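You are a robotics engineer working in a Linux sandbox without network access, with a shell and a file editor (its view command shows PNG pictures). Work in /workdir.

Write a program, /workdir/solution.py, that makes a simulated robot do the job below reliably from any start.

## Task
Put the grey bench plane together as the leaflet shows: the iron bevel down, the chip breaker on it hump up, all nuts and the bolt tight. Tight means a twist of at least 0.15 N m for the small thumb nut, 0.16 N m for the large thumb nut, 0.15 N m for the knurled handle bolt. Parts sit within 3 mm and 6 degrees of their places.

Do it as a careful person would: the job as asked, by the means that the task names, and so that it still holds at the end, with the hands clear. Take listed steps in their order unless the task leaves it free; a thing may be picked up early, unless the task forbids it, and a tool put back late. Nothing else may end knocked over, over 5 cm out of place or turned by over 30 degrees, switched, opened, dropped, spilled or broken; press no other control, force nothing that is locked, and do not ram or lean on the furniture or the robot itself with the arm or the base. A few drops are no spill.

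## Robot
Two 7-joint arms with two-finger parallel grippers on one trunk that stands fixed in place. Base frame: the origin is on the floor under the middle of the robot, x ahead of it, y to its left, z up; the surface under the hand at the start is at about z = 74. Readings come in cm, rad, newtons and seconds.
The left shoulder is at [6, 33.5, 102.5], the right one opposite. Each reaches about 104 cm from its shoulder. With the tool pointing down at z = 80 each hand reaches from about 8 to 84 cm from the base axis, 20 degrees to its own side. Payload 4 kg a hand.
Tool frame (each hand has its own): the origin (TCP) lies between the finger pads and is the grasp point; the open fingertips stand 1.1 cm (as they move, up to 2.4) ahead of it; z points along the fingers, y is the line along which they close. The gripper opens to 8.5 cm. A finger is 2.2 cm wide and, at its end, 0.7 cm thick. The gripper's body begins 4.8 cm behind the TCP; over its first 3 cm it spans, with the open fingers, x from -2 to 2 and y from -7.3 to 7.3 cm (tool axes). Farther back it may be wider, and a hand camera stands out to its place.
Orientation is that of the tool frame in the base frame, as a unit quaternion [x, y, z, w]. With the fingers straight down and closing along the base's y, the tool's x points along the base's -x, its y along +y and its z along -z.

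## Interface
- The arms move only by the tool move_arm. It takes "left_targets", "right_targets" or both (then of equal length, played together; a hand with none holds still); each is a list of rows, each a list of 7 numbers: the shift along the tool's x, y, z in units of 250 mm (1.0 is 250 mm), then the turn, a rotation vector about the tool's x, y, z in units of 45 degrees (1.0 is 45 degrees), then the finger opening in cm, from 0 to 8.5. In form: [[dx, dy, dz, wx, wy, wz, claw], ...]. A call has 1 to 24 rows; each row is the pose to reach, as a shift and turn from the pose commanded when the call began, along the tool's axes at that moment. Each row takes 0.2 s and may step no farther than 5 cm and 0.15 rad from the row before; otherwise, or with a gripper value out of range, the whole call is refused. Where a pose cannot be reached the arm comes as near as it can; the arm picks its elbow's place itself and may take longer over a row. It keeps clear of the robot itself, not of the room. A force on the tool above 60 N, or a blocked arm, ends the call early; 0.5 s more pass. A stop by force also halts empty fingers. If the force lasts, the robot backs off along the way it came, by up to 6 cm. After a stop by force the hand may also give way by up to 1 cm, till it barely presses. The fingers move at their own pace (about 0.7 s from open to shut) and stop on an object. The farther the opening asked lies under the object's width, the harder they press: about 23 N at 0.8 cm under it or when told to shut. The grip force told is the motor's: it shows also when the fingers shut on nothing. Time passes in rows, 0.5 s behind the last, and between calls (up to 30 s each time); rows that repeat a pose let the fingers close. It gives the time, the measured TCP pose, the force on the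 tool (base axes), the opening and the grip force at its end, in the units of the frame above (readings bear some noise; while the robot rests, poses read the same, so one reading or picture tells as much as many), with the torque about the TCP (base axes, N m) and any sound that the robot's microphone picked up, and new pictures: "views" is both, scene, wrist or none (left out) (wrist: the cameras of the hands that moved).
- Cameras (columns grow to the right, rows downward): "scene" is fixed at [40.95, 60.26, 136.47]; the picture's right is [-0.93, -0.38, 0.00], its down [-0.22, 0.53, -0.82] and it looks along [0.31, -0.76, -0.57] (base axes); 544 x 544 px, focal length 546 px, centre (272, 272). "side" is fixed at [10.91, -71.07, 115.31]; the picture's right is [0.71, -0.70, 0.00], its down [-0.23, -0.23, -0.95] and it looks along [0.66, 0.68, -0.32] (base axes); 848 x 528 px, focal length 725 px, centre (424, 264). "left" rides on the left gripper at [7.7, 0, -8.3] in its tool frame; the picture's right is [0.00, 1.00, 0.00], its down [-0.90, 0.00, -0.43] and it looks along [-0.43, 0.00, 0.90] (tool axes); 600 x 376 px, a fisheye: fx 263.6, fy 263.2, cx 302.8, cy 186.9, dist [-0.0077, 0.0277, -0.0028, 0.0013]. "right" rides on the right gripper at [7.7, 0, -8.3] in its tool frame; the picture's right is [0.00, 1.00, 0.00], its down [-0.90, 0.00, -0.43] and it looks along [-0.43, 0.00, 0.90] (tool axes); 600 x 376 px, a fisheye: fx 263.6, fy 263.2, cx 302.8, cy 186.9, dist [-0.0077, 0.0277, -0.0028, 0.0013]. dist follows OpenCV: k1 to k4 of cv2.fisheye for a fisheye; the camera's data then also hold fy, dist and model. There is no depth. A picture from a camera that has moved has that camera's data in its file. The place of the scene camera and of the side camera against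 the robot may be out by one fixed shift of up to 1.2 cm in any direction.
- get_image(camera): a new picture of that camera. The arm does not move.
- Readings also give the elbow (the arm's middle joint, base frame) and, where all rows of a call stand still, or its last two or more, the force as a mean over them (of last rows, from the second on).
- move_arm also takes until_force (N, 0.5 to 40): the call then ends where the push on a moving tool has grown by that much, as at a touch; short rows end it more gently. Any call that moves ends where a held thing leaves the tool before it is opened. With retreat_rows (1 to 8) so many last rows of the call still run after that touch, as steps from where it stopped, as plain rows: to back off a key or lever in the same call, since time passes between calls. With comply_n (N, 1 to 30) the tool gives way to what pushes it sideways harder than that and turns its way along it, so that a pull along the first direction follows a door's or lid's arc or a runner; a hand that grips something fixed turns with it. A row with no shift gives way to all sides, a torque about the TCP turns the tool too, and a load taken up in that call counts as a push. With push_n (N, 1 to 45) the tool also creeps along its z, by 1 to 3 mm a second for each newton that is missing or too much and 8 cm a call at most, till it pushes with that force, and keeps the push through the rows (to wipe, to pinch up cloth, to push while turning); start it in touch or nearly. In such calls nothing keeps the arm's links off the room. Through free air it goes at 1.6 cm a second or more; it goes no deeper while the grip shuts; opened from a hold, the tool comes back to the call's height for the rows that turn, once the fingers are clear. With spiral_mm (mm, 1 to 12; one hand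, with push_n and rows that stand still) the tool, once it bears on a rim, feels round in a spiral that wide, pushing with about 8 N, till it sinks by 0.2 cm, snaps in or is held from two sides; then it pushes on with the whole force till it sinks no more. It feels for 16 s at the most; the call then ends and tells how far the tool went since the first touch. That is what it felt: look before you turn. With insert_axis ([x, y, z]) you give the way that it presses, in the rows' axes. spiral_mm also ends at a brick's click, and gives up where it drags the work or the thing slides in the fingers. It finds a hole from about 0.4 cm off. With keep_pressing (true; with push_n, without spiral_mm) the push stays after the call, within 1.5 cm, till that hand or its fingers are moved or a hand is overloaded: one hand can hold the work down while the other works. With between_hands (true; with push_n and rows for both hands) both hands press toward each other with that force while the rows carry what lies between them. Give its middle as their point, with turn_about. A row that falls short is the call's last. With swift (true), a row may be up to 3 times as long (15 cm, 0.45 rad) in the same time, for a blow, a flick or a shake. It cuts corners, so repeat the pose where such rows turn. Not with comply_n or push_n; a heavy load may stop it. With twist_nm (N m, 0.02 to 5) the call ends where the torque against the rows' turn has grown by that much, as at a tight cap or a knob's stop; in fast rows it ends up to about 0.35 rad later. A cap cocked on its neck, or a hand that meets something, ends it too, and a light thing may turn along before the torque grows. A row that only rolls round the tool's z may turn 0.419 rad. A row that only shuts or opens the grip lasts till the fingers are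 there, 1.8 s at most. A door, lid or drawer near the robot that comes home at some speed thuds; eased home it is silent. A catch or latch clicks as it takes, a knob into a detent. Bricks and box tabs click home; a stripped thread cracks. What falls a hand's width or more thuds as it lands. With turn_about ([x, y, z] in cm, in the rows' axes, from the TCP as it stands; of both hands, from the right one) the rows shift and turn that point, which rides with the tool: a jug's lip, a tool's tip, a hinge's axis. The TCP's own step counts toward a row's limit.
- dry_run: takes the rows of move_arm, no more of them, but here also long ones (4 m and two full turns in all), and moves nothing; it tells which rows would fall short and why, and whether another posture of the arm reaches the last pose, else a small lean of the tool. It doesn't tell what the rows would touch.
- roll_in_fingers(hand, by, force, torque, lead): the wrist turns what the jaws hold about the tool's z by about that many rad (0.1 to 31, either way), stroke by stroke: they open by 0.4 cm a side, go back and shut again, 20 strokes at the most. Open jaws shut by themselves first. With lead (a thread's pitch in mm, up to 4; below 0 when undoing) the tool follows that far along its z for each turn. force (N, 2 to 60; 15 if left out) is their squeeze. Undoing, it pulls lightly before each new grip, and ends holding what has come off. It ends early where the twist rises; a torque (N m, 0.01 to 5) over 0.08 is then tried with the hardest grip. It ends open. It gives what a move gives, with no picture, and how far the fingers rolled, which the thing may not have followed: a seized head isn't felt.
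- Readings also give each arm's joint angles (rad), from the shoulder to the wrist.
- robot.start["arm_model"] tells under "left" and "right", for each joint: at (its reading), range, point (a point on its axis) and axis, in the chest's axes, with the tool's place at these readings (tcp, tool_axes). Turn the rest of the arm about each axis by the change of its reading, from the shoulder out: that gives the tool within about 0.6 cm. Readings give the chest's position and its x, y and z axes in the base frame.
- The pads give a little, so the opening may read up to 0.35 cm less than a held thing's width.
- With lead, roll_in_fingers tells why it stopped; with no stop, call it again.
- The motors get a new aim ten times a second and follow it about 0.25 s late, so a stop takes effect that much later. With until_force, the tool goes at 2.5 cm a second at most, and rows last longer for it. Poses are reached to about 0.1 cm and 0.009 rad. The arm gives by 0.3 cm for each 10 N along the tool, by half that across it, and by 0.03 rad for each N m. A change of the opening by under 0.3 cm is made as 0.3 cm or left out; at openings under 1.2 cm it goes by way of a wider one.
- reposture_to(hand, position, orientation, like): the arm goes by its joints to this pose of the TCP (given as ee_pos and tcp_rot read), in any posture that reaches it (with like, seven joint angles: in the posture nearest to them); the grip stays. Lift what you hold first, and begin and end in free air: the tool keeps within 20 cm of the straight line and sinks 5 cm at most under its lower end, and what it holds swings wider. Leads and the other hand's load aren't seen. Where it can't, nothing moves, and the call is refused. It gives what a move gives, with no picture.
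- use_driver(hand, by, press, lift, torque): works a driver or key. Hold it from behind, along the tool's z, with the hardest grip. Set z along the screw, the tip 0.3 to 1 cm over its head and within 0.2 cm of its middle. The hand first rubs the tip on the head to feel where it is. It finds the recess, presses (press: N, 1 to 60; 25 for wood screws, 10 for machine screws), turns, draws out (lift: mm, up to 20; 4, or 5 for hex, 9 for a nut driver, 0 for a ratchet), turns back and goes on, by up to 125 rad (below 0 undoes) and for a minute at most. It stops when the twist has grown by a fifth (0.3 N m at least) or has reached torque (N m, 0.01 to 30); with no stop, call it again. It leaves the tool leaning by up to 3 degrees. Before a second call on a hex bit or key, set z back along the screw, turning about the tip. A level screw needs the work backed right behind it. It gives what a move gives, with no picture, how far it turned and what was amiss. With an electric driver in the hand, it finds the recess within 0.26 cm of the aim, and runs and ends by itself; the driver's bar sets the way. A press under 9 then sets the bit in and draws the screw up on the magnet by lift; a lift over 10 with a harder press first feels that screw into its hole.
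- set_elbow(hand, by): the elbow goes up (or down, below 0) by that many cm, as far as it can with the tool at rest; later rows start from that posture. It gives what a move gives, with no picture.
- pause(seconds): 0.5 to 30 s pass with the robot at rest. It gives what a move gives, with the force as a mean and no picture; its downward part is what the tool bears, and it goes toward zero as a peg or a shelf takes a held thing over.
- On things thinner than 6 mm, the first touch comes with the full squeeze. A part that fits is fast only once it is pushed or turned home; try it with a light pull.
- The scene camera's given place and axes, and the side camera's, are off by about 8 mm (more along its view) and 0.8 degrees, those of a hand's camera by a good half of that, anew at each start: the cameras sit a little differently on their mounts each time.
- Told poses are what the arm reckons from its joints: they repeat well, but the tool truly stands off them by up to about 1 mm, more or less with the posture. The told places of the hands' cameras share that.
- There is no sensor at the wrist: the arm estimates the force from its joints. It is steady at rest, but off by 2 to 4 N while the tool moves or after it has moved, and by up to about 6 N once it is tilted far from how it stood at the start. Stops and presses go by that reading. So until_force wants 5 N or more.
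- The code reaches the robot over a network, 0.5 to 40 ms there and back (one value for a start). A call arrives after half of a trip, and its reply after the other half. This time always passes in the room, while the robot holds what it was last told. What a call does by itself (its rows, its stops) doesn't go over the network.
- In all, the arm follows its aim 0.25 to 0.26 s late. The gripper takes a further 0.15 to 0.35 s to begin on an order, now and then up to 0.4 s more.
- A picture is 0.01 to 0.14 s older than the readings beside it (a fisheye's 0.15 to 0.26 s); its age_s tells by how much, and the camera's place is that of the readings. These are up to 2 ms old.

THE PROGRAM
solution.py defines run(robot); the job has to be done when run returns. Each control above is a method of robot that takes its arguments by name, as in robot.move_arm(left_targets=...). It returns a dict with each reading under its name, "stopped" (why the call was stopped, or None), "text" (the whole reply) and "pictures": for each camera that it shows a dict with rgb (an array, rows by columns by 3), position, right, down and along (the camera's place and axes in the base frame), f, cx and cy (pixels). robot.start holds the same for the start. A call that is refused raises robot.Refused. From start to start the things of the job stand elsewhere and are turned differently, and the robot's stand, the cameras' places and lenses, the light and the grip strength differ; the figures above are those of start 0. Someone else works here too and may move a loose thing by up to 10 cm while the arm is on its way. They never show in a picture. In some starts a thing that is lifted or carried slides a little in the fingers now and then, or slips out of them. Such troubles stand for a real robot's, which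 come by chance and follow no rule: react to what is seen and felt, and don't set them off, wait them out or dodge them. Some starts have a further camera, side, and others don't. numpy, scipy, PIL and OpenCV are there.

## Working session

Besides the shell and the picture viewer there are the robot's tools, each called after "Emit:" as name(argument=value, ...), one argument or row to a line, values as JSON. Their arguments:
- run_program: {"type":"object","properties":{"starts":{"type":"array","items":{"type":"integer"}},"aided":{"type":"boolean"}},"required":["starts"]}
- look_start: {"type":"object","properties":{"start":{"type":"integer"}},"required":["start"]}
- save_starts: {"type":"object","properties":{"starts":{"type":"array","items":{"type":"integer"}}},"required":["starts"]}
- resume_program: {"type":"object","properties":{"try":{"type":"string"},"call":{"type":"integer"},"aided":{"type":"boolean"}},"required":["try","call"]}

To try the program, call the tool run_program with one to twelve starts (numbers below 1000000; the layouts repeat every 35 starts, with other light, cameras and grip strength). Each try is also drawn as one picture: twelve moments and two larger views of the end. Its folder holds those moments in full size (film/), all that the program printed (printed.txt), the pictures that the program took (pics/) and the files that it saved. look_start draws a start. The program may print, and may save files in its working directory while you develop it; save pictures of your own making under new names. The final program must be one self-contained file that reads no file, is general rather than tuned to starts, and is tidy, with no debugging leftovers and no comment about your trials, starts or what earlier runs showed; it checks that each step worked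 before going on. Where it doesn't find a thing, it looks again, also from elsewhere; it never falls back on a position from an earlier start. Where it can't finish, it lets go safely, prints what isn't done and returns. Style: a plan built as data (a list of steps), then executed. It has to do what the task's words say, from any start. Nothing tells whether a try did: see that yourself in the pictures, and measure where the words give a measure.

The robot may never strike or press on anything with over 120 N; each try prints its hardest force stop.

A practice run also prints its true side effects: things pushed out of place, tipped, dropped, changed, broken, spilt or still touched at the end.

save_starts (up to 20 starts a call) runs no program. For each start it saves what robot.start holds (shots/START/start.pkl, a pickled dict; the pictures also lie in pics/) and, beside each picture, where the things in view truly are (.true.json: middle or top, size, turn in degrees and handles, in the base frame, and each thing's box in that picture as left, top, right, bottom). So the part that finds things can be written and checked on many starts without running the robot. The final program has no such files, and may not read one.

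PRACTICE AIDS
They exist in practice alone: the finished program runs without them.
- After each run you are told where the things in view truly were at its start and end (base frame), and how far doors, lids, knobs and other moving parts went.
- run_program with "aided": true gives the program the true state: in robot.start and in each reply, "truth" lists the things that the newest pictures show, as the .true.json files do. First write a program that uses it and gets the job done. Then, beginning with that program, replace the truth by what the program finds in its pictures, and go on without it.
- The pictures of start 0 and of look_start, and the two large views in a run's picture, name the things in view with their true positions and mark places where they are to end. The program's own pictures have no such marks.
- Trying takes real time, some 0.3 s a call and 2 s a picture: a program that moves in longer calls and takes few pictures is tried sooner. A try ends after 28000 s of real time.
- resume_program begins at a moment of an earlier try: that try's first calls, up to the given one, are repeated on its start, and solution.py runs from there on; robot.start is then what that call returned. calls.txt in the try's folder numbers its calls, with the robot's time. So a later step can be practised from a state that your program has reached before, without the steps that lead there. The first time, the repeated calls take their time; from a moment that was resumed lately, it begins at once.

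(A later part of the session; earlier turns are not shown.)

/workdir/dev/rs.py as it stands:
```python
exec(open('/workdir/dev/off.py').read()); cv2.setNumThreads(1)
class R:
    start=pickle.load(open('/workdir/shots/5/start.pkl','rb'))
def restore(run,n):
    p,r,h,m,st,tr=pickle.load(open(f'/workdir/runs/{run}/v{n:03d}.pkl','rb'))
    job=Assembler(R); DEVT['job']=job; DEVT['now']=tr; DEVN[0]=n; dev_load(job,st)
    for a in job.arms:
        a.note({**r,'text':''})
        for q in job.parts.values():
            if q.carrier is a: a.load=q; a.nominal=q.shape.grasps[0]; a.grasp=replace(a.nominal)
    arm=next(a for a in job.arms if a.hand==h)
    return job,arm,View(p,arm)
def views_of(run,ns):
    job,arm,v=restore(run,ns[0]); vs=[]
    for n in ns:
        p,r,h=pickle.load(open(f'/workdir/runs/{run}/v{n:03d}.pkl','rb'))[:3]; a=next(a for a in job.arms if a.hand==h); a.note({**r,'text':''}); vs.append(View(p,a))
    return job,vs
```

```bash
cd /workdir && cat src/g_bench.py
```

```text
# ---------------------------------------------------------------- planning

SIGHT_LINE = np.linspace((7.7, 0, -8.3), (2.4, 0, -1), 10)


@dataclass
class Stage:
    """Where a part changes holds: on the bench, or in the air if a taker is named."""

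    pose: np.ndarray
    taker: Arm = None
    grasp: Grasp = None
    twin: np.ndarray = None


def rate(arm, grasp, tool, obstacles):
    """How well an arm gets its tool to a pose for a grasp, from 0 to 1."""
    hold = grasp.firmness * ramp(lowest(tool, grasp.width) + grasp.overhang - BENCH, -0.35, -0.05)
    ease = hold and min(arm.ease(tool), arm.ease(tool @ shift(z=-6)))
    if ease <= 0:
        return 0.0
    tool = tool @ shift(z=-1.7 * grasp.overhang)
    room = min(clearance(tool, grasp.width, obstacles.data), *(
        clearance(tool @ shift(z=-back), grasp.opening, obstacles.data) for back in (0, 2.5, 5, 10)))
    sight = obstacles.query(apply(tool, SIGHT_LINE))[0].min()
    comfort = 0.88 + 0.03 * room - 0.02 * abs(arm.posture(tool)[6])
    return hold * np.sqrt(ease) * ramp(room, 0.1, 0.6) * ramp(sight, -0.3, 1.5) * comfort


class Planner:
    """What is known of the things on the bench, and the ways that it leaves the arms."""

    CARRY = BENCH + 3.8  # clears whatever is too low to have been mapped
    BERTH = 2.2
    BOWS = (0, 0.1, -0.1, 0.2, -0.2, 0.35, -0.35)
    MEETING = shift(54, 0, 99)

    def __init__(self, robot, kinds):
        self.arms = [Arm(robot, "right"), Arm(robot, "left")]
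        self.parts = {name: Part(kind, np.eye(4), lost=True) for name, kind in kinds.items()}
        self.body = self.parts["body"]
        self.fixtures, self.taken = np.empty((0, 3)), np.empty((0, 2))

    def known(self):
        found = [part for part in self.parts.values() if not part.lost]
        return found + [block for part in found for block in stand(part)]

    def other(self, arm):
        return self.arms[1 - self.arms.index(arm)]

    def obstacles(self, without=None):
        return np.concatenate([self.fixtures, *(
            part.points for part in self.known() if without not in part.lineage())])

    def obstacles_near(self, pose, without):
        points = self.obstacles(without)
        return cKDTree(points[norm(points - pose[:3, 3], axis=1) < 35])

    def headroom(self, arm):
        """A function that gives the least height of a pose at which hand and load are clear."""
        def cells(points):
            return tuple(np.clip(np.rint(2 * points[:, :2]).astype(int) + (0, 160), 0, 319).T)

        other, relief = self.other(arm), np.full((320, 320), self.CARRY - self.BERTH)
        points = np.r_[self.obstacles(arm.load), hand_points(other.pose, other.gap)]
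        np.maximum.at(relief, cells(points), points[:, 2])
        dome = self.BERTH ** 2 - np.sum(np.mgrid[-2:2.1:0.5, -2:2.1:0.5] ** 2, 0)
        relief = ndimage.grey_dilation(relief, footprint=dome > 0, structure=np.sqrt(dome.clip(0)))
        carried = hand_points(np.eye(4), max(arm.gap, arm.claw))
        if arm.load:
            carried = np.r_[carried, apply(arm.load.place, arm.load.shape.skin)]

        def least_height(pose):
            height = 0
            for _ in range(2):
                trial = arm.raised(pose, height)
                placed = apply(trial, carried)
                height = max(height, trial[2, 3] + np.max(relief[cells(placed)] - placed[:, 2]))
            return min(height, 125)

        return least_height

    def path(self, arm, goal):
        """Poses from over the hand to over a goal; a load goes low, and round things if it can."""
        course, least_height = arm.course(goal), self.headroom(arm)

        def lifted(poses, lead):
            heights = ndimage.maximum_filter1d(list(map(least_height, poses)), 2 * lead + 1)
            return list(map(arm.raised, poses, heights))

        def risk(poses):
            middles = np.array([apply(pose @ arm.load.place, arm.load.shape.middle) for pose in poses])
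            room = clutter.query(middles[:, :2])[0] - arm.load.shape.radius / 2
            exposure = middles[:, 2] - BENCH + 12 * ramp(room, 5, 0)
            return norm(np.diff(middles[:, :2], axis=0), axis=1) @ exposure[1:]

        if not arm.load:
            return lifted(course, 4)
        clutter = cKDTree(np.r_[self.taken, self.obstacles(arm.load)[:, :2]])
        across, low = np.cross(Z, (goal - arm.aim)[:3, 3]), min(goal[2, 3], arm.aim[2, 3])
        return min((lifted([shift(*across * bow * share + Z * (low - pose[2, 3])) @ pose
                            for pose, share in arch(course)], 1)
                    for bow in self.BOWS[:None if norm(across) > 15 else 1]), key=risk)

    def best_hold(self, arm, grasp, part, pose, obstacles=None):
        """The merit of a grasp for a part at a pose, and the twin of the pose that earns it."""
        obstacles = obstacles or self.obstacles_near(pose, part)
        twins = pose @ np.array(part.shape.twins)
        merits = [rate(arm, grasp, twin @ grasp.tool, obstacles) for twin in twins]
        return max(merits), twins[np.argmax(merits)]

    def best_twin(self, arm, grasp, part, pose):
        merit, twin = self.best_hold(arm, grasp, part, pose)
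        if not merit:
            raise Trouble("there is no room for the hand")
        return twin

    def holds(self, part):
        """The pairs of arm and grasp that can hold a part, with the one that does so now."""
        return [*itertools.product(self.arms, part.shape.grasps),
                *((arm, arm.grasp) for arm in self.arms if arm.load is part)]

    def merits(self, part, pose, fitting=False, obstacles=None):
        """The merit of each hold for a part at a pose, or for fitting it there."""
        obstacles, merits = obstacles or self.obstacles_near(pose, part), {}
        for hold in self.holds(part):
            worth = hold[1].fitting if fitting else 1
            merits[hold] = worth and worth * self.best_hold(*hold, part, pose, obstacles)[0]
        return merits

    def first_holds(self, part):
        """The merit of each hold with which a part can leave the place where it is."""
        if part.carrier in self.arms:
            return {(part.carrier, part.carrier.grasp): 1}
        return self.merits(part, part.pose)

    def free_places(self, part, rest, yaws=range(0, 360, 60)):
        """Roomy places near both arms: the best for each yaw, or a few where the yaw is all one."""
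        points = self.obstacles(part)
        clutter = cKDTree(np.r_[self.taken, points[:, :2]])
        tall = cKDTree(points[points[:, 2] > BENCH + 9, :2])
        spots = lattice((36, -33, BENCH), (76, 34, BENCH + 1), 1.5).reshape(-1, 3)
        stretch = np.max([norm((spots - arm.shoulder)[:, :2], axis=1) for arm in self.arms], 0)
        cost = 0.04 * stretch + 0.4 * (stretch - 66).clip(0)
        cost += ramp(tall.query(spots[:, :2])[0], 9, 6)
        skin = part.shape.skin[::len(part.shape.skin) // int(15 * part.shape.radius) + 1]
        on_end = part.shape.round and abs(rest[2, 2]) > 0.99
        for yaw in yaws[:3] if on_end else yaws:
            pose = turn(Z * yaw * DEG) @ rest
            room = clutter.query(spots[:, None, :2] + apply(pose, skin)[:, :2])[0].min(1)
            best = np.argmax(room.clip(0, 4) - cost - 100 * (room < 1))
            if room[best] >= 1:
                yield shift(*spots[best]) @ pose
            cost += 1.5 * on_end * (norm(spots - spots[best], axis=1) < 5)

    def changes_on_bench(self, part):
        """The ways from one hold to another by putting the part down in between."""
        for rest in part.shape.rests:
            for pose in self.free_places(part, rest):
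                holds = [entry for entry in self.merits(part, pose).items() if entry[1]]
                for (first, a), (second, b) in itertools.permutations(holds, 2):
                    yield first, second, (0.5 if rest[2, 2] > 0.99 else 0.3) * a * b, Stage(pose)

    def changes_in_air(self, part):
        """The ways from one hold to another by passing the part from hand to hand."""
        kind, (right, left) = part.shape, self.arms
        obstacles = self.obstacles_near(self.MEETING, part)
        choices = [[grasp for arm, grasp in self.holds(part) if arm is side] for side in self.arms]
        for a, b, twin in itertools.product(*choices, kind.twins[::3]):
            tool_a, tool_b = a.tool, twin @ b.tool
            facing = tool_a[:3, 2] - tool_b[:3, 2]
            room = norm(facing) > 1.2 and min(
                clearance(tool_a, gap_a, hand_points(tool_b, gap_b)) for gap_a, gap_b in
                [(a.width, b.width), (a.width, b.opening), (a.opening, b.width)])
            if room > 0.2:
                level = turn(swing(unit(facing), Y)) @ shift(*-kind.middle)
                pose = max((self.MEETING @ turn(Y * k * 30 * DEG) @ level for k in range(12)),
                           key=lambda pose: min(right.ease(pose @ tool_a), left.ease(pose @ tool_b)))
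                merit = 0.25 * ramp(room, 0, 0.6) * rate(right, a, pose @ tool_a, obstacles) * rate(
                    left, b, pose @ tool_b, obstacles)
                yield (right, a), (left, b), merit, Stage(pose, left, b, twin)
                yield (left, b), (right, a), merit, Stage(pose @ twin, right, a, inverse(twin))

    def route(self, part, goal):
        """The arm and grasp that start a part on its way to a goal, and its next stage if any."""
        start, value = self.first_holds(part), self.merits(part, goal, fitting=True)
        ideal, stages = max(start.values()) * max(value.values()), {}
        if not (part.carrier or any(value.values())):
            raise Trouble("no hand can get to its place")

        def worth(hold):
            return start[hold] * value[hold]

        if max(map(worth, start)) < 0.3 * ideal:
            changes = [*self.changes_on_bench(part), *self.changes_in_air(part)]
            for first, second, merit, stage in changes * 3:
                if merit * value[second] > value[first] and second[1] in part.shape.grasps:
                    value[first], stages[first] = merit * value[second], stage
        best = max(start, key=worth)
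        print(f"   route {best[0].hand} g{[*part.shape.grasps, best[1]].index(best[1])} {start[best]:.2f}*{value[best]:.2f} of {ideal:.2f}", best in stages and (dev_pose(stages[best].pose), bool(stages[best].taker)))  # DEV
        return (*best, stages.get(best)) if worth(best) else None

    def openings(self, part):
        """The shifts along the bench that would leave a part more room, the best ones first."""
        obstacles, points = self.obstacles_near(part.pose, part), part.points[::3]
        clutter = cKDTree(np.r_[self.taken, obstacles.data[:, :2]])
        least, found = min(0.5, obstacles.query(points)[0].min()) - 0.15, []

        def room(way):
            gaps = clutter.query((points + way)[:, :2])[0].clip(0, 5)
            return gaps.min() + gaps.mean() - 0.1 * norm(way)

        for angle in np.arange(0, 360, 15) * DEG:
            ways = np.outer(np.arange(0.5, 14, 0.5), (np.cos(angle), np.sin(angle), 0))
            free = itertools.takewhile(
                lambda way: obstacles.query(points + way)[0].min() > least, ways)
            found.append(max([0 * X, *free], key=room))
        return sorted((way for way in found if norm(way) > 1), key=room, reverse=True)

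    def pushes(self, part, way):
        """The ways to shift a part with the fingers shut: from behind it or pressing on its top."""
        obstacles, points = self.obstacles_near(part.pose, part), part.points
        heading = np.arctan2(way[1], way[0])
        for on_top, yaw, lean_x, lean_y in itertools.product(
                (False, True), range(4), (0, -0.4, 0.4), (0, -0.5, 0.5)):
            tool = pointing_down(*points.mean(0), heading + yaw * np.pi / 2)
            tool = tool @ turn([lean_x, lean_y, 0]) @ shift(z=-fingertip(0))
            tool = shift(z=max(BENCH + 0.1, points[:, 2].min()) - lowest(tool, 0)) @ tool
            while clearance(tool, 0, points) < 0.35:
                tool = shift(*0.15 * (Z if on_top else -unit(way))) @ tool
            for arm in self.arms:
                merit = min(rate(arm, SHUT, shift(*way * share) @ tool, obstacles)
                            for share in np.linspace(0, 1, 2 + int(norm(way) / 2)))
                yield merit * np.cos(lean_x) * np.cos(lean_y) / (1 + on_top), arm, tool, on_top


# ---------------------------------------------------------------- handling

FINE, COARSE = [6, 3, 2, 1.5], [18, 12, 8, 5, 3, 2, 1.5]


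class Handler(Planner):
    """Finds the parts and carries them about."""

    # Where the left arm looks at the bench from: x, y, yaw and tilt. The right one mirrors it.
    STATIONS = [(43, 36, 70, 0), (62, 32, 10, 20), (62, 8, -20, 20),
                (56, 8, -100, 0), (40, 12, -30, 0), (50, -5, 50, 0)]
    STANDOFF = shift(z=-4.5)
    SLIDES = [np.eye(4), *(shift(z=0.3) @ turn((X * roll + Y * pitch) * DEG)
                           for pitch in (0, 15, -15, 30, -30) for roll in (0, 8, -8, 16, -16))]

    def __init__(self, robot, kinds):
        super().__init__(robot, kinds)
        self.offsets = itertools.cycle([shift(0, 3 * k) @ turn(Z * 0.3 * k) for k in (0, 1, -1)])
        self.unseen = []

    def travel(self, arm, goal, alone=True):
        """Go up, across and down; an arm that falls short tries again from a better posture."""
        if alone:
            self.park(self.other(arm))
        for attempt in range(3):
            first, *middle, last = self.path(arm, goal)
            corners = [arm.aim, *[first] * 2 * bool(first[2, 3] > arm.aim[2, 3] + 0.1), *middle,
                       *[last] * 2 * bool(last[2, 3] > goal[2, 3] + 0.1), goal]
            if arm.follow([row for a, b in zip(corners, corners[1:])
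                           for row in between(a, b, 3.2 if arm.load else 4.5)]):
                return
            dev_say(arm, "SHORT " + dev_pose(inverse(goal) @ arm.pose) + str(arm.joints) + str(arm.posture(arm.pose)))  # DEV
            if arm.stopped:
                raise Trouble("the hand met something on its way")
            if attempt:
                arm.line(arm.raised(arm.aim, max(self.headroom(arm)(arm.aim) + 8, 100)))
                arm.reposture(arm.raised(goal, max(self.headroom(arm)(goal) + 8, 100)))
            arm.lift_elbow()
        raise Trouble("the arm does not get there")

    def park(self, arm):
        if not arm.is_at(arm.home, 3, 0.3):
            self.travel(arm, arm.home, alone=False)
            if abs(arm.joints[2]) > 1 and not arm.load:
                arm.reposture(arm.home)

    def hover_at(self, arm, pose):
        """Go to a pose, or as far above it as it takes to stay clear."""
        self.park(self.other(arm))
        pose = arm.raised(pose, self.headroom(arm)(pose))
        if not arm.is_at(pose, 0.5, 0.05):
            self.travel(arm, pose)
            if abs(arm.joints[2]) > 0.7:
                print("   elbow", arm.joints, end=" ")  # DEV
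                arm.lift_elbow()
                print(arm.joints, dev_pose(inverse(pose) @ arm.pose))  # DEV

    def look_from(self, arm, pose):
        self.hover_at(arm, pose)
        return arm.look()

    def look_round(self, arm, point):
        """Views of a point on the bench from three sides."""
        x, y = (point - arm.shoulder)[:2]
        centre = point[:2] - 4 * unit(np.array([x, y]))
        return [self.look_from(arm, pointing_down(*centre, z, np.arctan2(y, x) + yaw * DEG)
                               @ shift(abs(yaw) / 25)) for yaw, z in [(-90, 98), (0, 93), (90, 98)]]

    def sweep(self):
        """Views of the whole bench, each time from other places."""
        offset = next(self.offsets)
        return [self.look_from(arm, pointing_down(x, y * arm.side, 104, yaw * DEG * arm.side)
                               @ offset @ turn(Y * tilt * DEG))
                for arm in self.arms for x, y, yaw, tilt in self.STATIONS]

    def find_parts(self, views):
        scan = Scan(views, *WORKSPACE)
        for part in sorted(self.parts.values(), key=lambda part: -len(part.shape.skin)):
            if part.lost:
                iron = self.parts["iron"]
                part.pose = (iron if part.shape is BREAKER and not iron.lost else self.body).pose
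                scan.find(part, self.known())
        self.unseen = [part for part in self.parts.values() if part.lost]
        return scan

    def survey(self):
        """Calibrate the hand cameras, find the parts and map what else is on the bench."""
        for arm in self.arms:
            if not arm.reposture(arm.home):
                arm.line(arm.home)
        views = self.sweep()
        for arm in self.arms:
            learn_wood([view for view in views if view.arm is arm])
        if not find_body(views, self.body):
            raise Trouble("the plane's body is nowhere to be seen")
        for arm in self.arms[::-1]:
            views += self.look_round(arm, self.body.middle)
        fit_mounts(views, [self.body], [8, 5, 3, 2.5])
        if edge_support(views[-3:], self.body) < 0.5:
            raise Trouble("the plane's body is not where it was")
        self.body.lost = False
        scan = self.find_parts(views)
        if self.unseen:
            views += self.sweep()
            scan = self.find_parts(views)
        plain = [part for part in self.known() if edge_support(views, part) > 0.7]
        fit_mounts(views, plain or [self.body], [4, 3, 2, 2, 1.5])
        ground = Ground(scan, self.known())
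        self.fixtures, self.taken = ground.points, ground.taken

    def unmap_round(self, part):
        """Strike from the map what stands next to a part, which may be the part itself."""
        self.fixtures = self.fixtures[cKDTree(part.points[:, :2]).query(self.fixtures[:, :2])[0] > 3]

    def search(self, part):
        """Look for a lost part round its last place, and then over the whole bench."""
        arm = min(self.arms, key=lambda arm: (not arm.load, norm(arm.shoulder - part.middle)))
        if not arm.load:
            arm.claw = WIDE
        last = np.clip(part.middle, (42, -45, 0), (85, 42, 200))
        views = self.look_round(arm, last)
        Scan(views, last[:2] - 22, last[:2] + 22).find(part, self.known())
        if part.lost:
            Scan(views + self.sweep(), *WORKSPACE).find(part, self.known())
        if part.lost:
            raise Trouble("it is nowhere to be seen")
        if part in self.unseen:
            self.unseen.remove(part)
            self.unmap_round(part)

    def locate(self, views, part):
        """Fit a loose part to close views of it."""
        kind, last, frame = part.shape, part.pose, shift(*part.middle)
        trials = [(last, frame, NEARBY, [8, 4, 2, 1.5]), (last, frame, NEARBY, COARSE)]
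        trials += [(shift(*part.middle[:2], BENCH) @ twin @ rest, frame, RESTING, COARSE)
                   for rest in kind.rests * kind.round
                   for twin in kind.twins[:1 if abs(rest[2, 2]) > 0.99 else 24:2]]
        support = best_fit(views, part, trials, self.known())
        if support < 0.6 or not part.lies_flat:
            trials = [(part.pose, frame, NEARBY, FINE)] * part.lies_flat
            support = best_fit(views, part, trials + [(last, frame, LOOSE, COARSE[1:])], self.known())
        dev_check("locate", part, support, views)  # DEV
        if support < 0.45:
            part.pose, part.lost = last, True
            raise Trouble("it is not where it was")

    def locate_load(self, view, carried=True):
        """Fit what a hand holds; once it has been carried, it may have slid in the fingers."""
        arm, part = view.arm, view.arm.load
        held, points, pinch = part.pose, part.points, arm.pose @ shift(z=fingertip(arm.gap) - 0.6)
        support = best_fit([view], part, [(held, pinch, GRIPPED, FINE)])
        moved = norm(part.points - points, axis=1).mean()
        if carried and (support < 0.55 or moved > 0.08 + 0.01 * part.shape.radius):
            print(f"   SLID? {support:.2f} {moved:.2f}")  # DEV
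            support = best_fit([view], part, [
                (pinch @ slide @ inverse(pinch) @ held, pinch, SLID, reaches)
                for slide in self.SLIDES for reaches in (FINE, COARSE)])
        arm.grasp.tool = inverse(part.place)
        dev_check(f"load {moved:.2f} " + dev_pose(part.place @ arm.nominal.tool), part, support, [view])  # DEV
        return support

    def reach_in(self, arm, tool):
        """Bring the open fingers in from the standoff, feeling for anything in their way."""
        arm.line(tool @ self.STANDOFF)
        for _ in range(3):
            if arm.line(tool, 0.5, until_force=8) or arm.is_at(tool, 0.25, 0.05):
                return
        dev_say(arm, "BLOCKED " + dev_pose(inverse(tool) @ arm.pose))  # DEV
        tips = [(0, side * (arm.gap / 2 + 0.6), fingertip(arm.gap) + 0.1) for side in (-1, 1)]
        self.fixtures = np.r_[self.fixtures, apply(arm.pose, tips)]
        arm.line(tool @ self.STANDOFF)
        raise Trouble("something is in the way of the fingers")

    def touch_down(self, arm, gap):
        """Feel for the bench, and stand so that the fingertips just meet it at an opening."""
        arm.slide(-0.8 * Z, 0.1, until_force=6)
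        arm.slide((0.08 + lowest(arm.aim, arm.gap) - lowest(arm.aim, gap)) * Z, touching=True)

    def grab(self, arm, part, grasp):
        tool = part.pose @ grasp.tool
        lift = max(0, BENCH + 0.05 - lowest(tool, grasp.width))
        tool = shift(z=lift) @ tool
        self.reach_in(arm, tool)
        if lift > 0.3:
            self.touch_down(arm, grasp.width)
        arm.grip(0)
        dev_say(arm, "grab")  # DEV
        if not -0.35 < arm.gap - grasp.width < 0.45:
            arm.grip(grasp.opening)
            arm.line(tool @ self.STANDOFF)
            raise Trouble("the fingers missed it")
        part.ride_on(arm)
        error, square = part.place @ grasp.tool, grasp.leaning(-grasp.lean).tool
        part.place = shift(*error[:3, 3] * (X + Z)) @ turn(rotvec_of(error) * Y) @ inverse(square)
        arm.load, arm.grasp = part, replace(grasp, tool=inverse(part.place))
        arm.nominal = grasp  # DEV

    def take(self, arm, part, grasp):
        """Pick a part up, unless the hand holds it already."""
        if arm.load is part:
            return
        arm.claw = grasp.opening
        part.pose = self.best_twin(arm, grasp, part, part.pose)
        views = [self.look_from(arm, part.pose @ grasp.tool @ shift(0, 6, -11))]
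        for _ in range(3):
            self.locate(views, part)
            part.pose = self.best_twin(arm, grasp, part, part.pose)
            standoff = part.pose @ grasp.tool @ self.STANDOFF
            if arm.is_at(standoff, 1.5, 0.6):
                break
            self.travel(arm, standoff)
            views.append(arm.look())
        self.fixtures = np.concatenate([self.fixtures, *(block.points for block in stand(part))])
        self.grab(arm, part, grasp)
        self.locate_load(arm.look(), carried=False)
        arm.slide(2 * Z, 1.0)

    def put_down(self, arm, pose):
        pose = self.best_twin(arm, arm.grasp, arm.load, pose)
        self.travel(arm, shift(z=2) @ pose @ inverse(arm.load.place))
        self.locate_load(arm.look())
        tool = shift(z=-0.1) @ pose @ inverse(arm.load.place)
        if not arm.line(tool, 0.3, until_force=6) and not arm.is_at(tool, 0.3, 0.05):
            arm.line(tool, 0.3, until_force=8)
        dev_say(arm, "put down " + dev_pose(inverse(tool) @ arm.pose))  # DEV
        part = arm.load
        arm.let_go()
        part.pose = pose

    def hand_over(self, giver, stage):
        part, taker = giver.load, stage.taker
        self.travel(giver, stage.pose @ inverse(part.place))
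        self.locate_load(giver.look())
        copied = Part(part.shape, part.pose @ stage.twin)
        taker.claw = stage.grasp.opening
        self.travel(taker, copied.pose @ stage.grasp.tool @ shift(z=-10), alone=False)
        self.grab(taker, copied, stage.grasp)
        part.carrier, part.place, taker.load = taker, copied.place, part
        giver.let_go(taker, back=10)
        self.locate_load(taker.look(), carried=False)

    def set_aside(self, part):
        """Put a part on the best free place: upright, or in another rest, or else as it is."""
        start, best = self.first_holds(part), (0, None, None)
        as_it_is = shift(*-part.middle[:2], -part.points[:, 2].min()) @ part.pose
        for rest in [*part.shape.rests, as_it_is]:
            worth = 0.05 if rest is as_it_is else 1 if rest[2, 2] > 0.99 else 0.5
            for place in self.free_places(part, rest):
                merits = self.merits(part, place)
                best = max(best, *((worth * start[hold] * merits[hold], hold, place)
                                   for hold in start), key=lambda choice: choice[0])
        if not best[0]:
            raise Trouble("no hand can set aside what is in the way")
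        (arm, grasp), place = best[1:]
        self.take(arm, part, grasp)
        self.put_down(arm, place)

    def shove(self, part):
        """Push a part that no hand can take out to where there is more room."""
        for way in self.openings(part):
            merit, arm, tool, on_top = max(self.pushes(part, way), key=lambda push: push[0])
            print("   shove", on_top, way, round(merit, 2), dev_pose(tool))  # DEV
            if merit > 0.05:
                arm.claw = 0
                self.travel(arm, tool @ self.STANDOFF)
                self.reach_in(arm, tool)
                if on_top:
                    arm.slide(-1.2 * Z, 0.1, until_force=6)
                    dev_say(arm, "on top " + dev_pose(arm.pose))  # DEV
                    arm.slide(-0.2 * Z, touching=True)
                    dev_say(arm, "pressed " + dev_pose(arm.pose))  # DEV
                elif lowest(tool, 0) < BENCH + 0.3:
                    self.touch_down(arm, 0)
                arm.slide(way, 0.5, until_force=14)
                dev_say(arm, "shoved " + dev_pose(arm.pose))  # DEV
                part.pose, part.lost = shift(*way) @ part.pose, True
                arm.line(shift(*-0.4 * unit(way)) @ arm.aim @ self.STANDOFF, 2.0)
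                return
        part.lost = True
        self.unmap_round(part)
        raise Trouble("no hand can get at it")

    def make_room(self, part, pose):
        """Set aside loose parts that overhang a part at a pose or keep every hand from it."""
        points = apply(pose, part.shape.skin)
        gaps = {other: cKDTree(points).query(other.points)[0].min() for other in self.parts.values()
                if not (other.lost or other.carrier or other.shape.perch or other in (part, self.body))}
        for other in sorted(gaps, key=gaps.get):
            if gaps[other] < 6 and (other.hides(points, points.mean(0) + 100 * Z).any()
                                    or max(self.merits(part, pose).values()) < 0.05):
                with contextlib.suppress(Trouble):
                    self.set_aside(other)

    def fetch(self, part, goal):
        """Get a part into a hand that can put it at a goal, and return that arm."""
        for arm in self.arms:
            if arm.load not in (part, None):
                self.set_aside(arm.load)
        for _ in range(7):
            if part.lost:
                self.search(part)
            if not part.carrier:
                self.make_room(part, part.pose)
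                self.make_room(part, goal)
            route = self.route(part, goal)
            if not route:
                (self.set_aside if part.carrier else self.shove)(part)
                continue
            arm, grasp, stage = route
            self.take(arm, part, grasp)
            if not stage:
                return arm
            if stage.taker:
                self.hand_over(arm, stage)
            else:
                self.put_down(arm, stage.pose)
        raise Trouble("no hand got the right hold on it")
```

```bash
cd /workdir && cat src/h_job.py; cat src/z_dev.py
```

```text
# ---------------------------------------------------------------- assembly

@dataclass
class Seat:
    """Where a part belongs on its base."""

    kind: Kind
    base: str
    place: np.ndarray
    entry: float  # how far above its place it first meets its stud, pins or hole
    thread: float = 0.0  # how far above its place its thread takes

    @property
    def on_body(self):
        return SEATS[self.base].place @ self.place if self.base in SEATS else self.place


SEATS = {
    "frog": Seat(FROG, "body", shift(3.6, 0, SOLE), 4.1),
    "frog nut": Seat(SMALL_NUT, "body", shift(3.6, 0, 1.22), 0.88, 0.76),
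    "handle": Seat(HANDLE, "body", shift(10.6, 0, SOLE), 0.9),
    "bolt": Seat(BOLT, "handle", shift(z=-0.4), 11.78, 0.45),
    "iron": Seat(IRON, "frog", BED, 2.15),
    "breaker": Seat(BREAKER, "frog", BED @ shift(z=0.26), 1.89),
    "cap": Seat(CAP, "frog", BED @ shift(z=0.44), 1.71),
    "large nut": Seat(LARGE_NUT, "frog", BED @ shift(z=1.28), 0.87, 0.75),
    "ring": Seat(RING, "body", shift(-12.21, 0, SOLE), 6.72),
    "knob": Seat(KNOB, "body", shift(-12.21, 0, 1.3), 5.92),
    "knob nut": Seat(SMALL_NUT, "body", shift(-12.21, 0, 6.5), 0.72, 0.7),
}


class Assembler(Handler):
    """Puts the plane together."""

    LEAD = 0.125  # cm that a thread advances in a turn
    FRICTION = 0.55  # force at which the pads slip, over their squeeze
    CREEP = 0.0013  # N m of twist that a thread gains in a second under slipping pads
    FIRST_TURN = 0.7
    NUDGES = [(0, 0), (0.15, 0), (-0.15, 0), (0, 0.15), (0, -0.15), (0.3, 0), (-0.3, 0)]

    def __init__(self, robot):
        super().__init__(robot, {"body": BODY, **{name: seat.kind for name, seat in SEATS.items()}})

    def pose_of(self, seat):
        return self.parts[seat.base].pose @ seat.place

    def prospects(self, pose):
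        """How well the arms could bring the parts to their seats with the body at a pose."""
        fixtures, best = cKDTree(self.fixtures), []
        for name, seat in SEATS.items():
            part, detour = self.parts[name], 0.2 if seat.kind.perch else 0.7
            start, end = (self.merits(part, at, True, fixtures)
                          for at in (part.pose, pose @ seat.on_body))
            best.append(max(end[hold] * (1 if start[hold] else detour) for hold in end))
        print("   prospects", dev_pose(pose), np.round(best, 2))  # DEV
        return 0.7 * min(best) + 0.3 * np.mean(best)

    def arrange(self):
        """Move the body if the arms could not work well on it where it stands."""
        body = self.body
        if body.lost:
            self.search(body)
        present = 0 if body.carrier or body.pose[2, 2] < 0.999 else self.prospects(body.pose)
        if present > 0.45:
            return
        self.make_room(body, body.pose)
        start = self.first_holds(body)

        def merit(place):
            end = self.merits(body, place, fitting=True)
            return ramp(max(start[hold] * end[hold] for hold in start), 0, 0.1) * self.prospects(place)

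        places = list(self.free_places(body, BODY.rests[0], range(-120, -59, 10)))
        merits = list(map(merit, places))
        if max(merits, default=0) > present + 0.1:
            place = places[np.argmax(merits)]
            self.put_down(self.fetch(body, place), place)

    def clear_site(self):
        """Set aside the parts that the plane would keep the hands from once it has grown."""
        plane = self.body.points
        for name, seat in SEATS.items():
            part = self.parts[name]
            if not (part.lost or part.carrier or seat.kind.perch):
                now, later = (max(self.merits(part, part.pose, obstacles=cKDTree(points)).values())
                              for points in (self.obstacles(part), np.r_[self.fixtures, plane]))
                if later < min(0.5 * now, 0.3):
                    with contextlib.suppress(Trouble):
                        self.set_aside(part)
            plane = np.r_[plane, apply(self.body.pose @ seat.on_body, seat.kind.skin)]

    def locate_plane(self, views, seat):
        """Fit the plane to close views of a seat."""
        body, base, known = self.body, self.parts[seat.base], self.known()
        marks = [part for part in known
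                 if body in part.lineage() and (part is base or part.shape in (BODY, FROG))]
        flat = shift(*body.pose[:2, 3], BENCH) @ turn(Z * np.arctan2(*body.pose[1::-1, 0]))
        freedom = {body: (shift(*self.pose_of(seat)[:3, 3]), NUDGED)}
        if base is not body and not any(part.carrier is base for part in known):
            freedom[base] = base.pose, PINNED
        for base.place, body.place, reaches in [(base.place, flat, FINE), (base.place, flat, COARSE)]:
            fit(views, marks, freedom, reaches, known)
            dev_check("plane " + (dev_pose(base.place) if len(freedom) > 1 else ""), body, edge_support(views, body, known), views, marks)  # DEV
            if edge_support(views, body, known) > (0.5 if reaches is FINE else 0.4):
                return
        body.pose, body.lost = flat, True
        raise Trouble("the plane is not where it was")

    def align(self, arm, seat):
        """Bring the load just over its seat, by eye."""
        part = arm.load
        twin = inverse(self.pose_of(seat)) @ self.best_twin(arm, arm.grasp, part, self.pose_of(seat))
        above = shift(z=seat.entry + 0.7) @ turn(Z * bool(seat.thread) * self.FIRST_TURN / 2) @ twin

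        def hover():
            return self.pose_of(seat) @ above @ inverse(part.place)

        near, far = sorted((hover() @ shift(0, aside, -1.5) for aside in (6.5, -6.5)),
                           key=lambda pose: norm((pose - arm.pose)[:3, 3]))
        if not arm.is_at(near, 15, np.pi):
            self.hover_at(arm, about(near[:3, 3], swing(self.pose_of(seat)[:3, 2], Z)) @ near)
        views = [self.look_from(arm, near), self.look_from(arm, far)]
        if self.locate_load(views[-1]) < 0.3:
            self.set_aside(part)
            part.lost = True
            raise Trouble("it does not sit right in the fingers")
        self.locate_plane(views, seat)
        self.travel(arm, hover() @ shift(z=-1.5))
        for _ in range(3):
            arm.settle(hover())
            views.append(arm.look())
            self.locate_load(views[-1])
            self.locate_plane(views, seat)
            dev_say(arm, "hover " + dev_pose(inverse(self.pose_of(seat) @ above) @ part.pose))  # DEV
            if arm.is_at(hover(), 0.2, 0.03):
                break
        arm.settle(hover())

    def way_left(self, part, seat):
        """How far a part has yet to go down to its place or to the mouth of its thread."""
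        return apply(inverse(self.pose_of(seat)), part.middle)[2] - seat.kind.middle[2] - seat.thread

    def feed(self, arm, seat):
        """Move the load down its seat's axis until it bears; return how far it went."""
        axis, way = self.pose_of(seat)[:3, 2], self.way_left(arm.load, seat)
        ahead = (arm.pose - arm.aim)[:3, 3] @ axis
        arm.slide((ahead - way - 0.3) * axis, np.clip(way / 20, 0.15, 0.4), until_force=6)
        dev_say(arm, f"lower {self.way_left(arm.load, seat):.2f} " + dev_pose(inverse(self.pose_of(seat)) @ arm.load.pose))  # DEV
        return way - self.way_left(arm.load, seat)

    def lower(self, arm, seat):
        """Feed the load down to its place or its thread, feeling round for the way if it sticks."""
        axis, spirals = self.pose_of(seat)[:3, 2], [3, 5]
        slack = 0.3 + (0.2 * seat.thread or 0.7 * arm.grasp.overhang)
        for _ in range(12):
            stuck = self.feed(arm, seat) < 0.15
            if self.way_left(arm.load, seat) < slack:
                return
            if stuck and not spirals:
                break
            if stuck:
                arm.follow([arm.aim], push_n=8, spiral_mm=spirals.pop(0),
                           insert_axis=(-axis @ arm.aim[:3, :3]).tolist())
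                dev_say(arm, f"SPIRAL " + dev_pose(inverse(self.pose_of(seat)) @ arm.load.pose))  # DEV
                arm.aim = arm.pose
        raise Trouble("it does not go down on its seat")

    def catch_thread(self, arm, seat):
        """Turn the load on the mouth of its thread until a pull no longer lifts it."""
        axis, landed = self.pose_of(seat)[:3, 2], arm.pose
        for nudge in [None, *self.NUDGES]:
            if nudge:
                arm.slide(0.4 * axis, 0.1, until_force=8)
                arm.settle(shift(*0.6 * axis) @ landed @ shift(*nudge))
                self.feed(arm, seat)
            arm.line(shift(*-0.15 * axis) @ arm.pose, touching=True)
            arm.follow([about(arm.load.middle, -axis * angle) @ arm.aim
                        for angle in np.linspace(0, self.FIRST_TURN, 7)[1:]], touching=True)
            pressed = arm.pose
            arm.slide(0.42 * axis, touching=True)
            dev_say(arm, f"catch {nudge} rise {(arm.pose - pressed)[:3, 3] @ axis:.2f} " + dev_pose(inverse(self.pose_of(seat)) @ arm.load.pose))  # DEV
            if (arm.pose - pressed)[:3, 3] @ axis < 0.12:
                arm.slide(-0.27 * axis, touching=True)
                return
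        raise Trouble("the thread does not take")

    def insert(self, arm, seat):
        """Leave the load on its seat, or lift it off again if it does not go on."""
        part = arm.load
        try:
            self.lower(arm, seat)
            if seat.thread:
                self.catch_thread(arm, seat)
            arm.let_go(self.parts[seat.base])
        except Trouble:
            way = seat.entry + 2 - self.way_left(part, seat)
            arm.slide(way * self.pose_of(seat)[:3, 2], 0.5, until_force=15)
            if arm.load:
                arm.grasp.fitting /= 2
                raise

    def inspect(self, arm, name):
        """Look whether a part is on its seat, and return its height above its place."""
        part, seat = self.parts[name], SEATS[name]
        part.ride_on(self.parts[seat.base])
        part.lost, views, vantage = False, [], arm.aim
        for aside in (0, 6, -6):
            views.append(self.look_from(arm, vantage @ shift(0, aside, -abs(aside) / 2)))
            self.locate_plane(views, seat)
            pose = self.pose_of(seat)
            trials = [(pose @ shift(z=z), pose, SEATED, FINE) for z in sorted({0, seat.thread})]
            support = best_fit(views, part, trials, self.known())
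            error = inverse(pose) @ part.pose
            dev_check("inspect " + dev_pose(error), part, support, views)  # DEV
            if (support > 0.4 and norm(error[:2, 3]) < 0.3 and error[2, 3] < seat.thread + 0.45
                    and norm(rotvec_of(error)) < 6 * DEG):
                part.place = seat.place @ shift(*error[:2, 3], error[2, 3] * bool(seat.thread))
                return error[2, 3]
        part.pose, part.lost = pose, True
        part.ride_on(None)
        raise Trouble("it is not on its seat")

    def put_on(self, name):
        part, seat = self.parts[name], SEATS[name]
        if self.body.lost:
            self.search(self.body)
        if self.body in part.lineage():
            self.inspect(self.stand_over(name)[0], name)
            return
        arm = self.fetch(part, self.pose_of(seat))
        self.align(arm, seat)
        self.insert(arm, seat)
        self.inspect(arm, name)

    def stand_over(self, name):
        """Bring a hand over a seated part; return its arm and the part's twin that it suits."""
        part, pose = self.parts[name], self.pose_of(SEATS[name])
        grasp = part.shape.grasps[0]
        arm = max(self.arms, key=lambda arm: self.best_hold(arm, grasp, part, pose)[0]
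                  / (30 + norm((arm.pose - pose)[:3, 3])))
        twin = self.best_twin(arm, grasp, part, pose)
        arm.claw = grasp.width + 0.9
        self.travel(arm, twin @ grasp.tool @ self.STANDOFF)
        return arm, inverse(pose) @ twin

    def free_roll(self, arm, part, tool):
        """How far the open hand can roll back and forth round a part."""
        points = self.obstacles(part)
        points = points[apply(inverse(tool), points)[:, 2] < fingertip(arm.gap) + 0.1]

        def free(angle):
            rolled = tool @ turn(Z * angle)
            return arm.ease(rolled) > 0 and clearance(rolled, arm.gap, points) > 0.2

        return [[0, *itertools.takewhile(free, way * np.arange(0.05, 1.16, 0.05))][-1]
                for way in (-1, 1)]

    def wind(self, arm, width, arc, turns):
        """Run a part down its thread by quick strokes with a light squeeze."""
        steps = max(1, round(arc / 0.41))
        angles = np.r_[0.02, np.linspace(0.04, min(arc, 0.04 + 0.41 * steps), steps + 1)]
        stroke = [arm.aim @ turn(Z * angle) for angle in (*-angles, *angles - angles[-1])]
        claws = [width + 0.7] * len(angles) + [width - 0.55] * len(angles)
        count = int(2 * np.pi * turns / (angles[-1] - 0.04)) + 1
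        arm.follow(stroke * count, claws * count, touching=True)
        dev_say(arm, f"wound {turns:.1f} turns in {count}")  # DEV

    def wrench(self, arm, width, arc, twist):
        """Turn slowly with slipping pads until a twist has built up; False if nothing resists."""
        arm.grip(0)
        claw, slipping = 0, self.FRICTION * arm.squeeze * width / 200
        if slipping > 2 * twist:
            claw, slipping = width - 0.55, 0.55 * slipping
        seconds = np.clip((1.3 * twist - slipping) / self.CREEP, 15, 100)
        stroke = [arm.aim @ turn(Z * angle) for angle in np.linspace(-min(arc, 0.36), 0, 24)]
        felt = []
        arm.grip(width + 0.7)
        while 5 * len(felt) < seconds:
            arm.follow(stroke[:1], touching=True)
            arm.grip(claw)
            arm.follow(stroke, touching=True)
            loaded = arm.torque
            arm.grip(width + 0.7)
            felt.append((arm.torque - loaded) @ arm.aim[:3, 2])
            if len(felt) > 1 and max(felt[-2:]) < 0.45 * slipping:
                dev_say(arm, f"wrench FREE {np.round(felt, 2)} of {slipping:.3f}")  # DEV
                return False
        dev_say(arm, f"wrench {np.round(felt, 2)} of {slipping:.3f}")  # DEV
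        return True

    def tighten(self, name, twist):
        part, seat = self.parts[name], SEATS[name]
        if part.lost or self.body.lost or self.body not in part.lineage():
            self.put_on(name)
        arm, twin = self.stand_over(name)
        height, grasp = self.inspect(arm, name), seat.kind.grasps[0]
        tool = self.pose_of(seat) @ twin @ grasp.tool @ shift(z=-grasp.overhang)
        back, forth = self.free_roll(arm, part, tool)
        print(f"   roll {back:.2f} {forth:.2f} height {height:.2f}")  # DEV
        if forth - back < 0.2:
            raise Trouble("there is no room to turn it")
        self.reach_in(arm, tool)
        for turns in (min(height + 0.25, seat.thread) / self.LEAD + 0.5, 1, 2, 3):
            arm.settle(tool @ turn(Z * forth))
            self.wind(arm, grasp.width, forth - back, turns)
            tight = self.wrench(arm, grasp.width, forth - back, twist)
            if tight:
                break
        arm.line(tool)
        arm.line(tool @ self.STANDOFF, 2.0)
        height = self.inspect(arm, name)
        if not tight:
            part.pose = part.pose @ twin
            self.grab(arm, part, grasp)
            self.insert(arm, seat)
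            raise Trouble("it was not on its thread")
        if height > 0.3:
            raise Trouble("it is not all the way down")

    def withdraw(self):
        """Put down whatever a hand still holds, and take both hands clear."""
        for arm in self.arms:
            if arm.load:
                self.set_aside(arm.load)
        for arm in self.arms:
            self.park(arm)


# -------------------------------------------------------------------- plan

@dataclass
class Step:
    title: str
    action: object
    arguments: tuple = ()


PLAN = [
    Step("look over the bench", Assembler.survey),
    Step("stand the body within reach", Assembler.arrange),
    Step("clear the bench round the body", Assembler.clear_site),
    Step("seat the frog", Assembler.put_on, ("frog",)),
    Step("start a small thumb nut on the frog's stud", Assembler.put_on, ("frog nut",)),
    Step("tighten the frog's nut", Assembler.tighten, ("frog nut", 0.15)),
    Step("set the handle on its pins", Assembler.put_on, ("handle",)),
    Step("start the bolt through the handle", Assembler.put_on, ("bolt",)),
    Step("tighten the handle bolt", Assembler.tighten, ("bolt", 0.15)),
    Step("lay the iron on the frog, bevel down", Assembler.put_on, ("iron",)),
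    Step("lay the chip breaker on the iron, hump up", Assembler.put_on, ("breaker",)),
    Step("lay the lever cap on the chip breaker", Assembler.put_on, ("cap",)),
    Step("start the large thumb nut", Assembler.put_on, ("large nut",)),
    Step("tighten the large thumb nut", Assembler.tighten, ("large nut", 0.16)),
    Step("put the ring on the front stud", Assembler.put_on, ("ring",)),
    Step("put the knob on the ring", Assembler.put_on, ("knob",)),
    Step("start a small thumb nut on the knob's stud", Assembler.put_on, ("knob nut",)),
    Step("tighten the knob's nut", Assembler.tighten, ("knob nut", 0.15)),
]
WITHDRAW = Step("take the hands clear", Assembler.withdraw)
ATTEMPTS = 10


def carry_out(step, assembler):
    """Try a step until its checks pass; False if they never do."""
    for _ in range(ATTEMPTS):
        try:
            dev_step(step, assembler)  # DEV
            step.action(assembler, *step.arguments)
            return True
        except Exception as trouble:
            isinstance(trouble, Trouble) or traceback.print_exc(file=sys.stdout)  # DEV
            print(f"Trying to {step.title}: {trouble}.")
    return False


def run(robot):
    assembler = Assembler(robot)
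    left = list(PLAN)
    dev_restore(assembler, left)  # DEV
    while left and carry_out(left[0], assembler):
        left.pop(0)
    if not carry_out(WITHDRAW, assembler):
        left.append(WITHDRAW)
    for step in left:
        print(f"Not done: {step.title}.")
    if not left:
        print("The plane is together.")
import pickle, time, sys, zlib, faulthandler, traceback
np.set_printoptions(suppress=True, linewidth=200, precision=3)
DEVN = [0]; DEVT = dict(time=0, truth={}, calls=0); BLOB = None; DEV_PICS = True
def dev_save(arm, picture):
    DEVN[0] += 1
    pickle.dump((picture, {k: v for k, v in arm.reply.items() if k not in ('pictures', 'text')}, arm.hand, arm.mount.pose, dev_state(DEVT['job'], False) if 'job' in DEVT else None, DEVT.get('now')), open(f'v{DEVN[0]:03d}.pkl', 'wb'))
def dev_say(arm, tag):
    r = arm.reply; t = [l[:110] for l in r['text'].split('\n') if not l.startswith(('left', 'right', 'chest', 'time'))]
    print(f"   {r['time_s']:.0f}s", tag, 'F', arm.force, 'gap', arm.gap, arm.squeeze, *t)
def dev_pose(T):
    return '[' + ' '.join(f'{v:.2f}' for v in T[:3, 3]) + '|' + ' '.join(f'{v:.1f}' for v in rotvec_of(T) / DEG) + ']'
def dev_watchdog(seconds): faulthandler.dump_traceback_later(seconds, exit=True, file=open('watchdog.txt', 'w'))
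def dev_drift(arm):
    d = arm.joints - arm.posture(arm.pose)
    if abs(d).max() > 0.9: print('   drift', arm.hand, d, arm.joints)
DEV_NAMES = {'body': 'body', 'frog': 'frog', 'handle': 'plane handle', 'iron': 'iron', 'breaker': 'blued', 'cap': 'lever cap', 'ring': 'ring', 'knob': 'plane knob', 'bolt': 'bolt', 'large nut': 'large', 'frog nut': 'small', 'knob nut': 'small'}
def dev_check(tag, part, support, views, marks=None):
    job = DEVT['job']; name = next((n for n, p in job.parts.items() if p is part), '?'); extra = ''
    ts = [t for t in DEVT.get('now') or [] if DEV_NAMES.get(name, '#') in t['name']]
    if ts:
        mid = apply(part.pose, (-4.6, 0, 1.2)) if part.shape is FROG else part.middle
        t = min(ts, key=lambda t: norm(mid - t['centre'])); extra = f"err {np.round(mid - t['centre'], 2)} tilt {t['tilt']} yaw {t['yaw']}"
    print(f"   {DEVT['time']:.0f}s v{DEVN[0]} {name} {tag} s={support:.2f}", dev_pose(part.pose) if tag.startswith(('locate', 'plane')) else '', extra)
    if not DEV_PICS: return
    v = views[-1]; k = 2
    im = cv2.resize((255 * (v.lens['rgb'][..., ::-1] / 255) ** .7).astype(np.uint8), None, fx=k, fy=k, interpolation=cv2.INTER_CUBIC)
    for o in outlines([v], list({part, *(marks or []), *([v.arm.load] if v.arm.load else [])}), job.known()):
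        m, t, _ = o.match(1.5)
        for q, mm, tt in zip(o.view.project(apply(o.part.pose, o.points)), m, t):
            cv2.circle(im, tuple(np.rint((q + .5) * k - .5).astype(int)), 1, (0, 255, 0) if tt > .3 and abs(mm) < 1.2 else (0, 0, 255), -1)
    cv2.imwrite(f'o{DEVN[0]:03d}.jpg', im)
def dev_state(job, full=True):
    names = {id(p): n for n, p in job.parts.items()}; names.update({id(a): a.hand for a in job.arms})
    return dict(arms=[(a.mount.pose, a.mount.wood, a.claw, a.aim) for a in job.arms], parts={n: (p.place, names.get(id(p.carrier)), p.lost) for n, p in job.parts.items()},
                ground=full and (np.int16(np.rint(job.fixtures * 10)), np.int16(np.rint(job.taken * 10))))
def dev_load(job, state):
    for a, (m, w, c, aim) in zip(job.arms, state['arms']): a.mount.pose, a.mount.wood, a.claw, a.aim = m, w, c, aim
    things = {**job.parts, **{a.hand: a for a in job.arms}, None: None}
    for n, (place, carrier, lost) in state['parts'].items(): p = job.parts[n]; p.place, p.carrier, p.lost = place, things[carrier], lost
    if state['ground']: job.fixtures, job.taken = (g / 10 for g in state['ground'])
def dev_step(step, job):
    i = PLAN.index(step) if step in PLAN else 99
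    print(f"== {i} {step.title} t={DEVT['time']:.0f} call={DEVT['calls']} real={time.time() - DEVT['t0']:.0f}")
    if DEV_PICS: dev_watchdog(1200); pickle.dump((i, DEVT['calls'], dev_state(job)), open(f"s{DEVT['calls']:04d}.pkl", 'wb'))
    if time.time() - DEVT['t0'] > 3600: raise SystemExit('too long')
class DevRobot:
    def __init__(s, r): s.r, s.start, s.Refused = r, r.start, r.Refused
    def __getattr__(s, name):
        def call(**k):
            DEVT['calls'] += 1; reply = getattr(s.r, name)(**k); DEVT['time'] = reply.get('time_s', DEVT['time'])
            if name == 'get_image': DEVT['now'] = reply.get('truth')
            for l in reply['text'].split('\n'):
                if any(w in l for w in ('thud', 'crack', 'click', 'left the tool', 'sound')): print(f"   {DEVT['time']:.0f}s !!", l[:150])
            return reply
        return call
def dev_restore(job, left):
    DEVT['job'] = job; DEVT['t0'] = time.time()
    if BLOB:
        i, DEVT['calls'], state = pickle.loads(zlib.decompress(BLOB)); dev_load(job, state); del left[:i]
run_plain = run
def run(robot):
    out = sys.stdout; sys.stdout = open('log.txt', 'w', 1)
    try: run_plain(DevRobot(robot))
    except BaseException: traceback.print_exc(file=sys.stdout); print("Trying CRASH", traceback.format_exc()[-300:].replace(chr(10), " "))
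    finally:
        sys.stdout = out
        print(*[l for l in open('log.txt') if l.startswith(('Trying', 'Not done', 'The plane'))][:8], sep='')
```

```bash
cd /workdir && cat dev/gm.py dev/sub.py dev/lg.sh; ls /tmp/gm*.pkl; ls runs | tail -20
```

```text
exec(open('/workdir/dev/rs.py').read()); DEV_PICS=False
def survey_of(run):
    job,arm,v=restore(run,19); vs=[]
    for a in job.arms: a.load=None
    for n in range(1,19):
        p,r,h=pickle.load(open(f'/workdir/runs/{run}/v{n:03d}.pkl','rb'))[:3]; a=next(a for a in job.arms if a.hand==h); a.note({**r,'text':''}); vs.append(View(p,a))
    return job,vs
import os
def edge_map(scan):
    total, weights = 0, 0.05
    for view in scan.views:
        smooth = cv2.GaussianBlur(tones(view), (0, 0), 0.8) * np.float32([3, 3, 1])
        edges = norm(cv2.morphologyEx(smooth, cv2.MORPH_GRADIENT, np.ones((3, 3))), axis=2)
        pixels = view.project(scan.grid[1])
        weight = view.shows(pixels) * unit(view.pose[:3, 3] - scan.grid[1])[..., 2] ** 3
        total += weight * sample(cv2.dilate(edges, np.ones((3, 3))), pixels).clip(0, 0.25)
        weights += weight
    return total / weights
def ortho(vs,z,cell=.2):
    g=lattice((*WORKSPACE[0],z),(*WORKSPACE[1],z+.01),cell)[0]; T=0; W=.01
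    for v in vs:
        px=v.project(g); w=(v.shows(px)*unit(v.pose[:3,3]-g)[...,2]**6)[...,None]; T=T+w*sample(v.image/np.exp(v.mount.wood[2])*130,px); W=W+w
    return np.uint8((T/W).clip(0,255))[...,::-1]
if __name__=='__main__':
  for run in sys.argv[1:]:
    if os.path.exists(f'/tmp/gm{run}.pkl'): continue
    job,vs=survey_of(run); scan=Scan(vs,*WORKSPACE,height=1.3); st=pickle.load(open(sorted(glob.glob(f'/workdir/runs/{run}/s*.pkl'))[1],'rb'))[2]
    pickle.dump((edge_map(scan),ortho(vs,74.4),st['ground'],st['parts']),open(f'/tmp/gm{run}.pkl','wb'))
def sub(p,a,b):
    p='/workdir/src/'+next(f for f in sorted(__import__('os').listdir('/workdir/src')) if f.startswith(p+'_')) if len(p)==1 else p
    s=open(p).read(); assert s.count(a)==1,(p,a,s.count(a)); open(p,'w').write(s.replace(a,b))
def between(p,a,b,new):
    p='/workdir/src/'+next(f for f in sorted(__import__('os').listdir('/workdir/src')) if f.startswith(p+'_')) if len(p)==1 else p
    s=open(p).read(); assert s.count(a)==1,(p,a,s.count(a)); i=s.index(a); j=s.index(b,i+1); open(p,'w').write(s[:i]+new+s[j:])
#!/bin/bash
# lg.sh run from to [cut]: log of steps from..to, shortened
awk -v a=$2 -v b=$3 '/^== /{s=$2} s>=a&&s<=b' /workdir/runs/$1/log.txt | sed -E 's/stopped in row ([0-9]+) \([a-z ]*\): the force on the tool changed.*/STOP\1/; s/-0\.0\b/0/g; s/-?0\.00\b/0/g; s/\b0\./\./g; s/ +/ /g; s/\[ /[/g; s/ \]/]/g' | cut -c1-${4:-170}
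/tmp/gm030_start57.pkl
/tmp/gm030_start98.pkl
/tmp/gm031_start52.pkl
/tmp/gm031_start84.pkl
/tmp/gm031_start88.pkl
/tmp/gm031_start97.pkl
027_start50
027_start53
027_start63
027_start69
028_start40
028_start42
028_start46
028_start48
029_start40
029_start42
029_start46
029_start48
030_start104
030_start42
030_start57
030_start98
031_start52
031_start84
031_start88
031_start97
```

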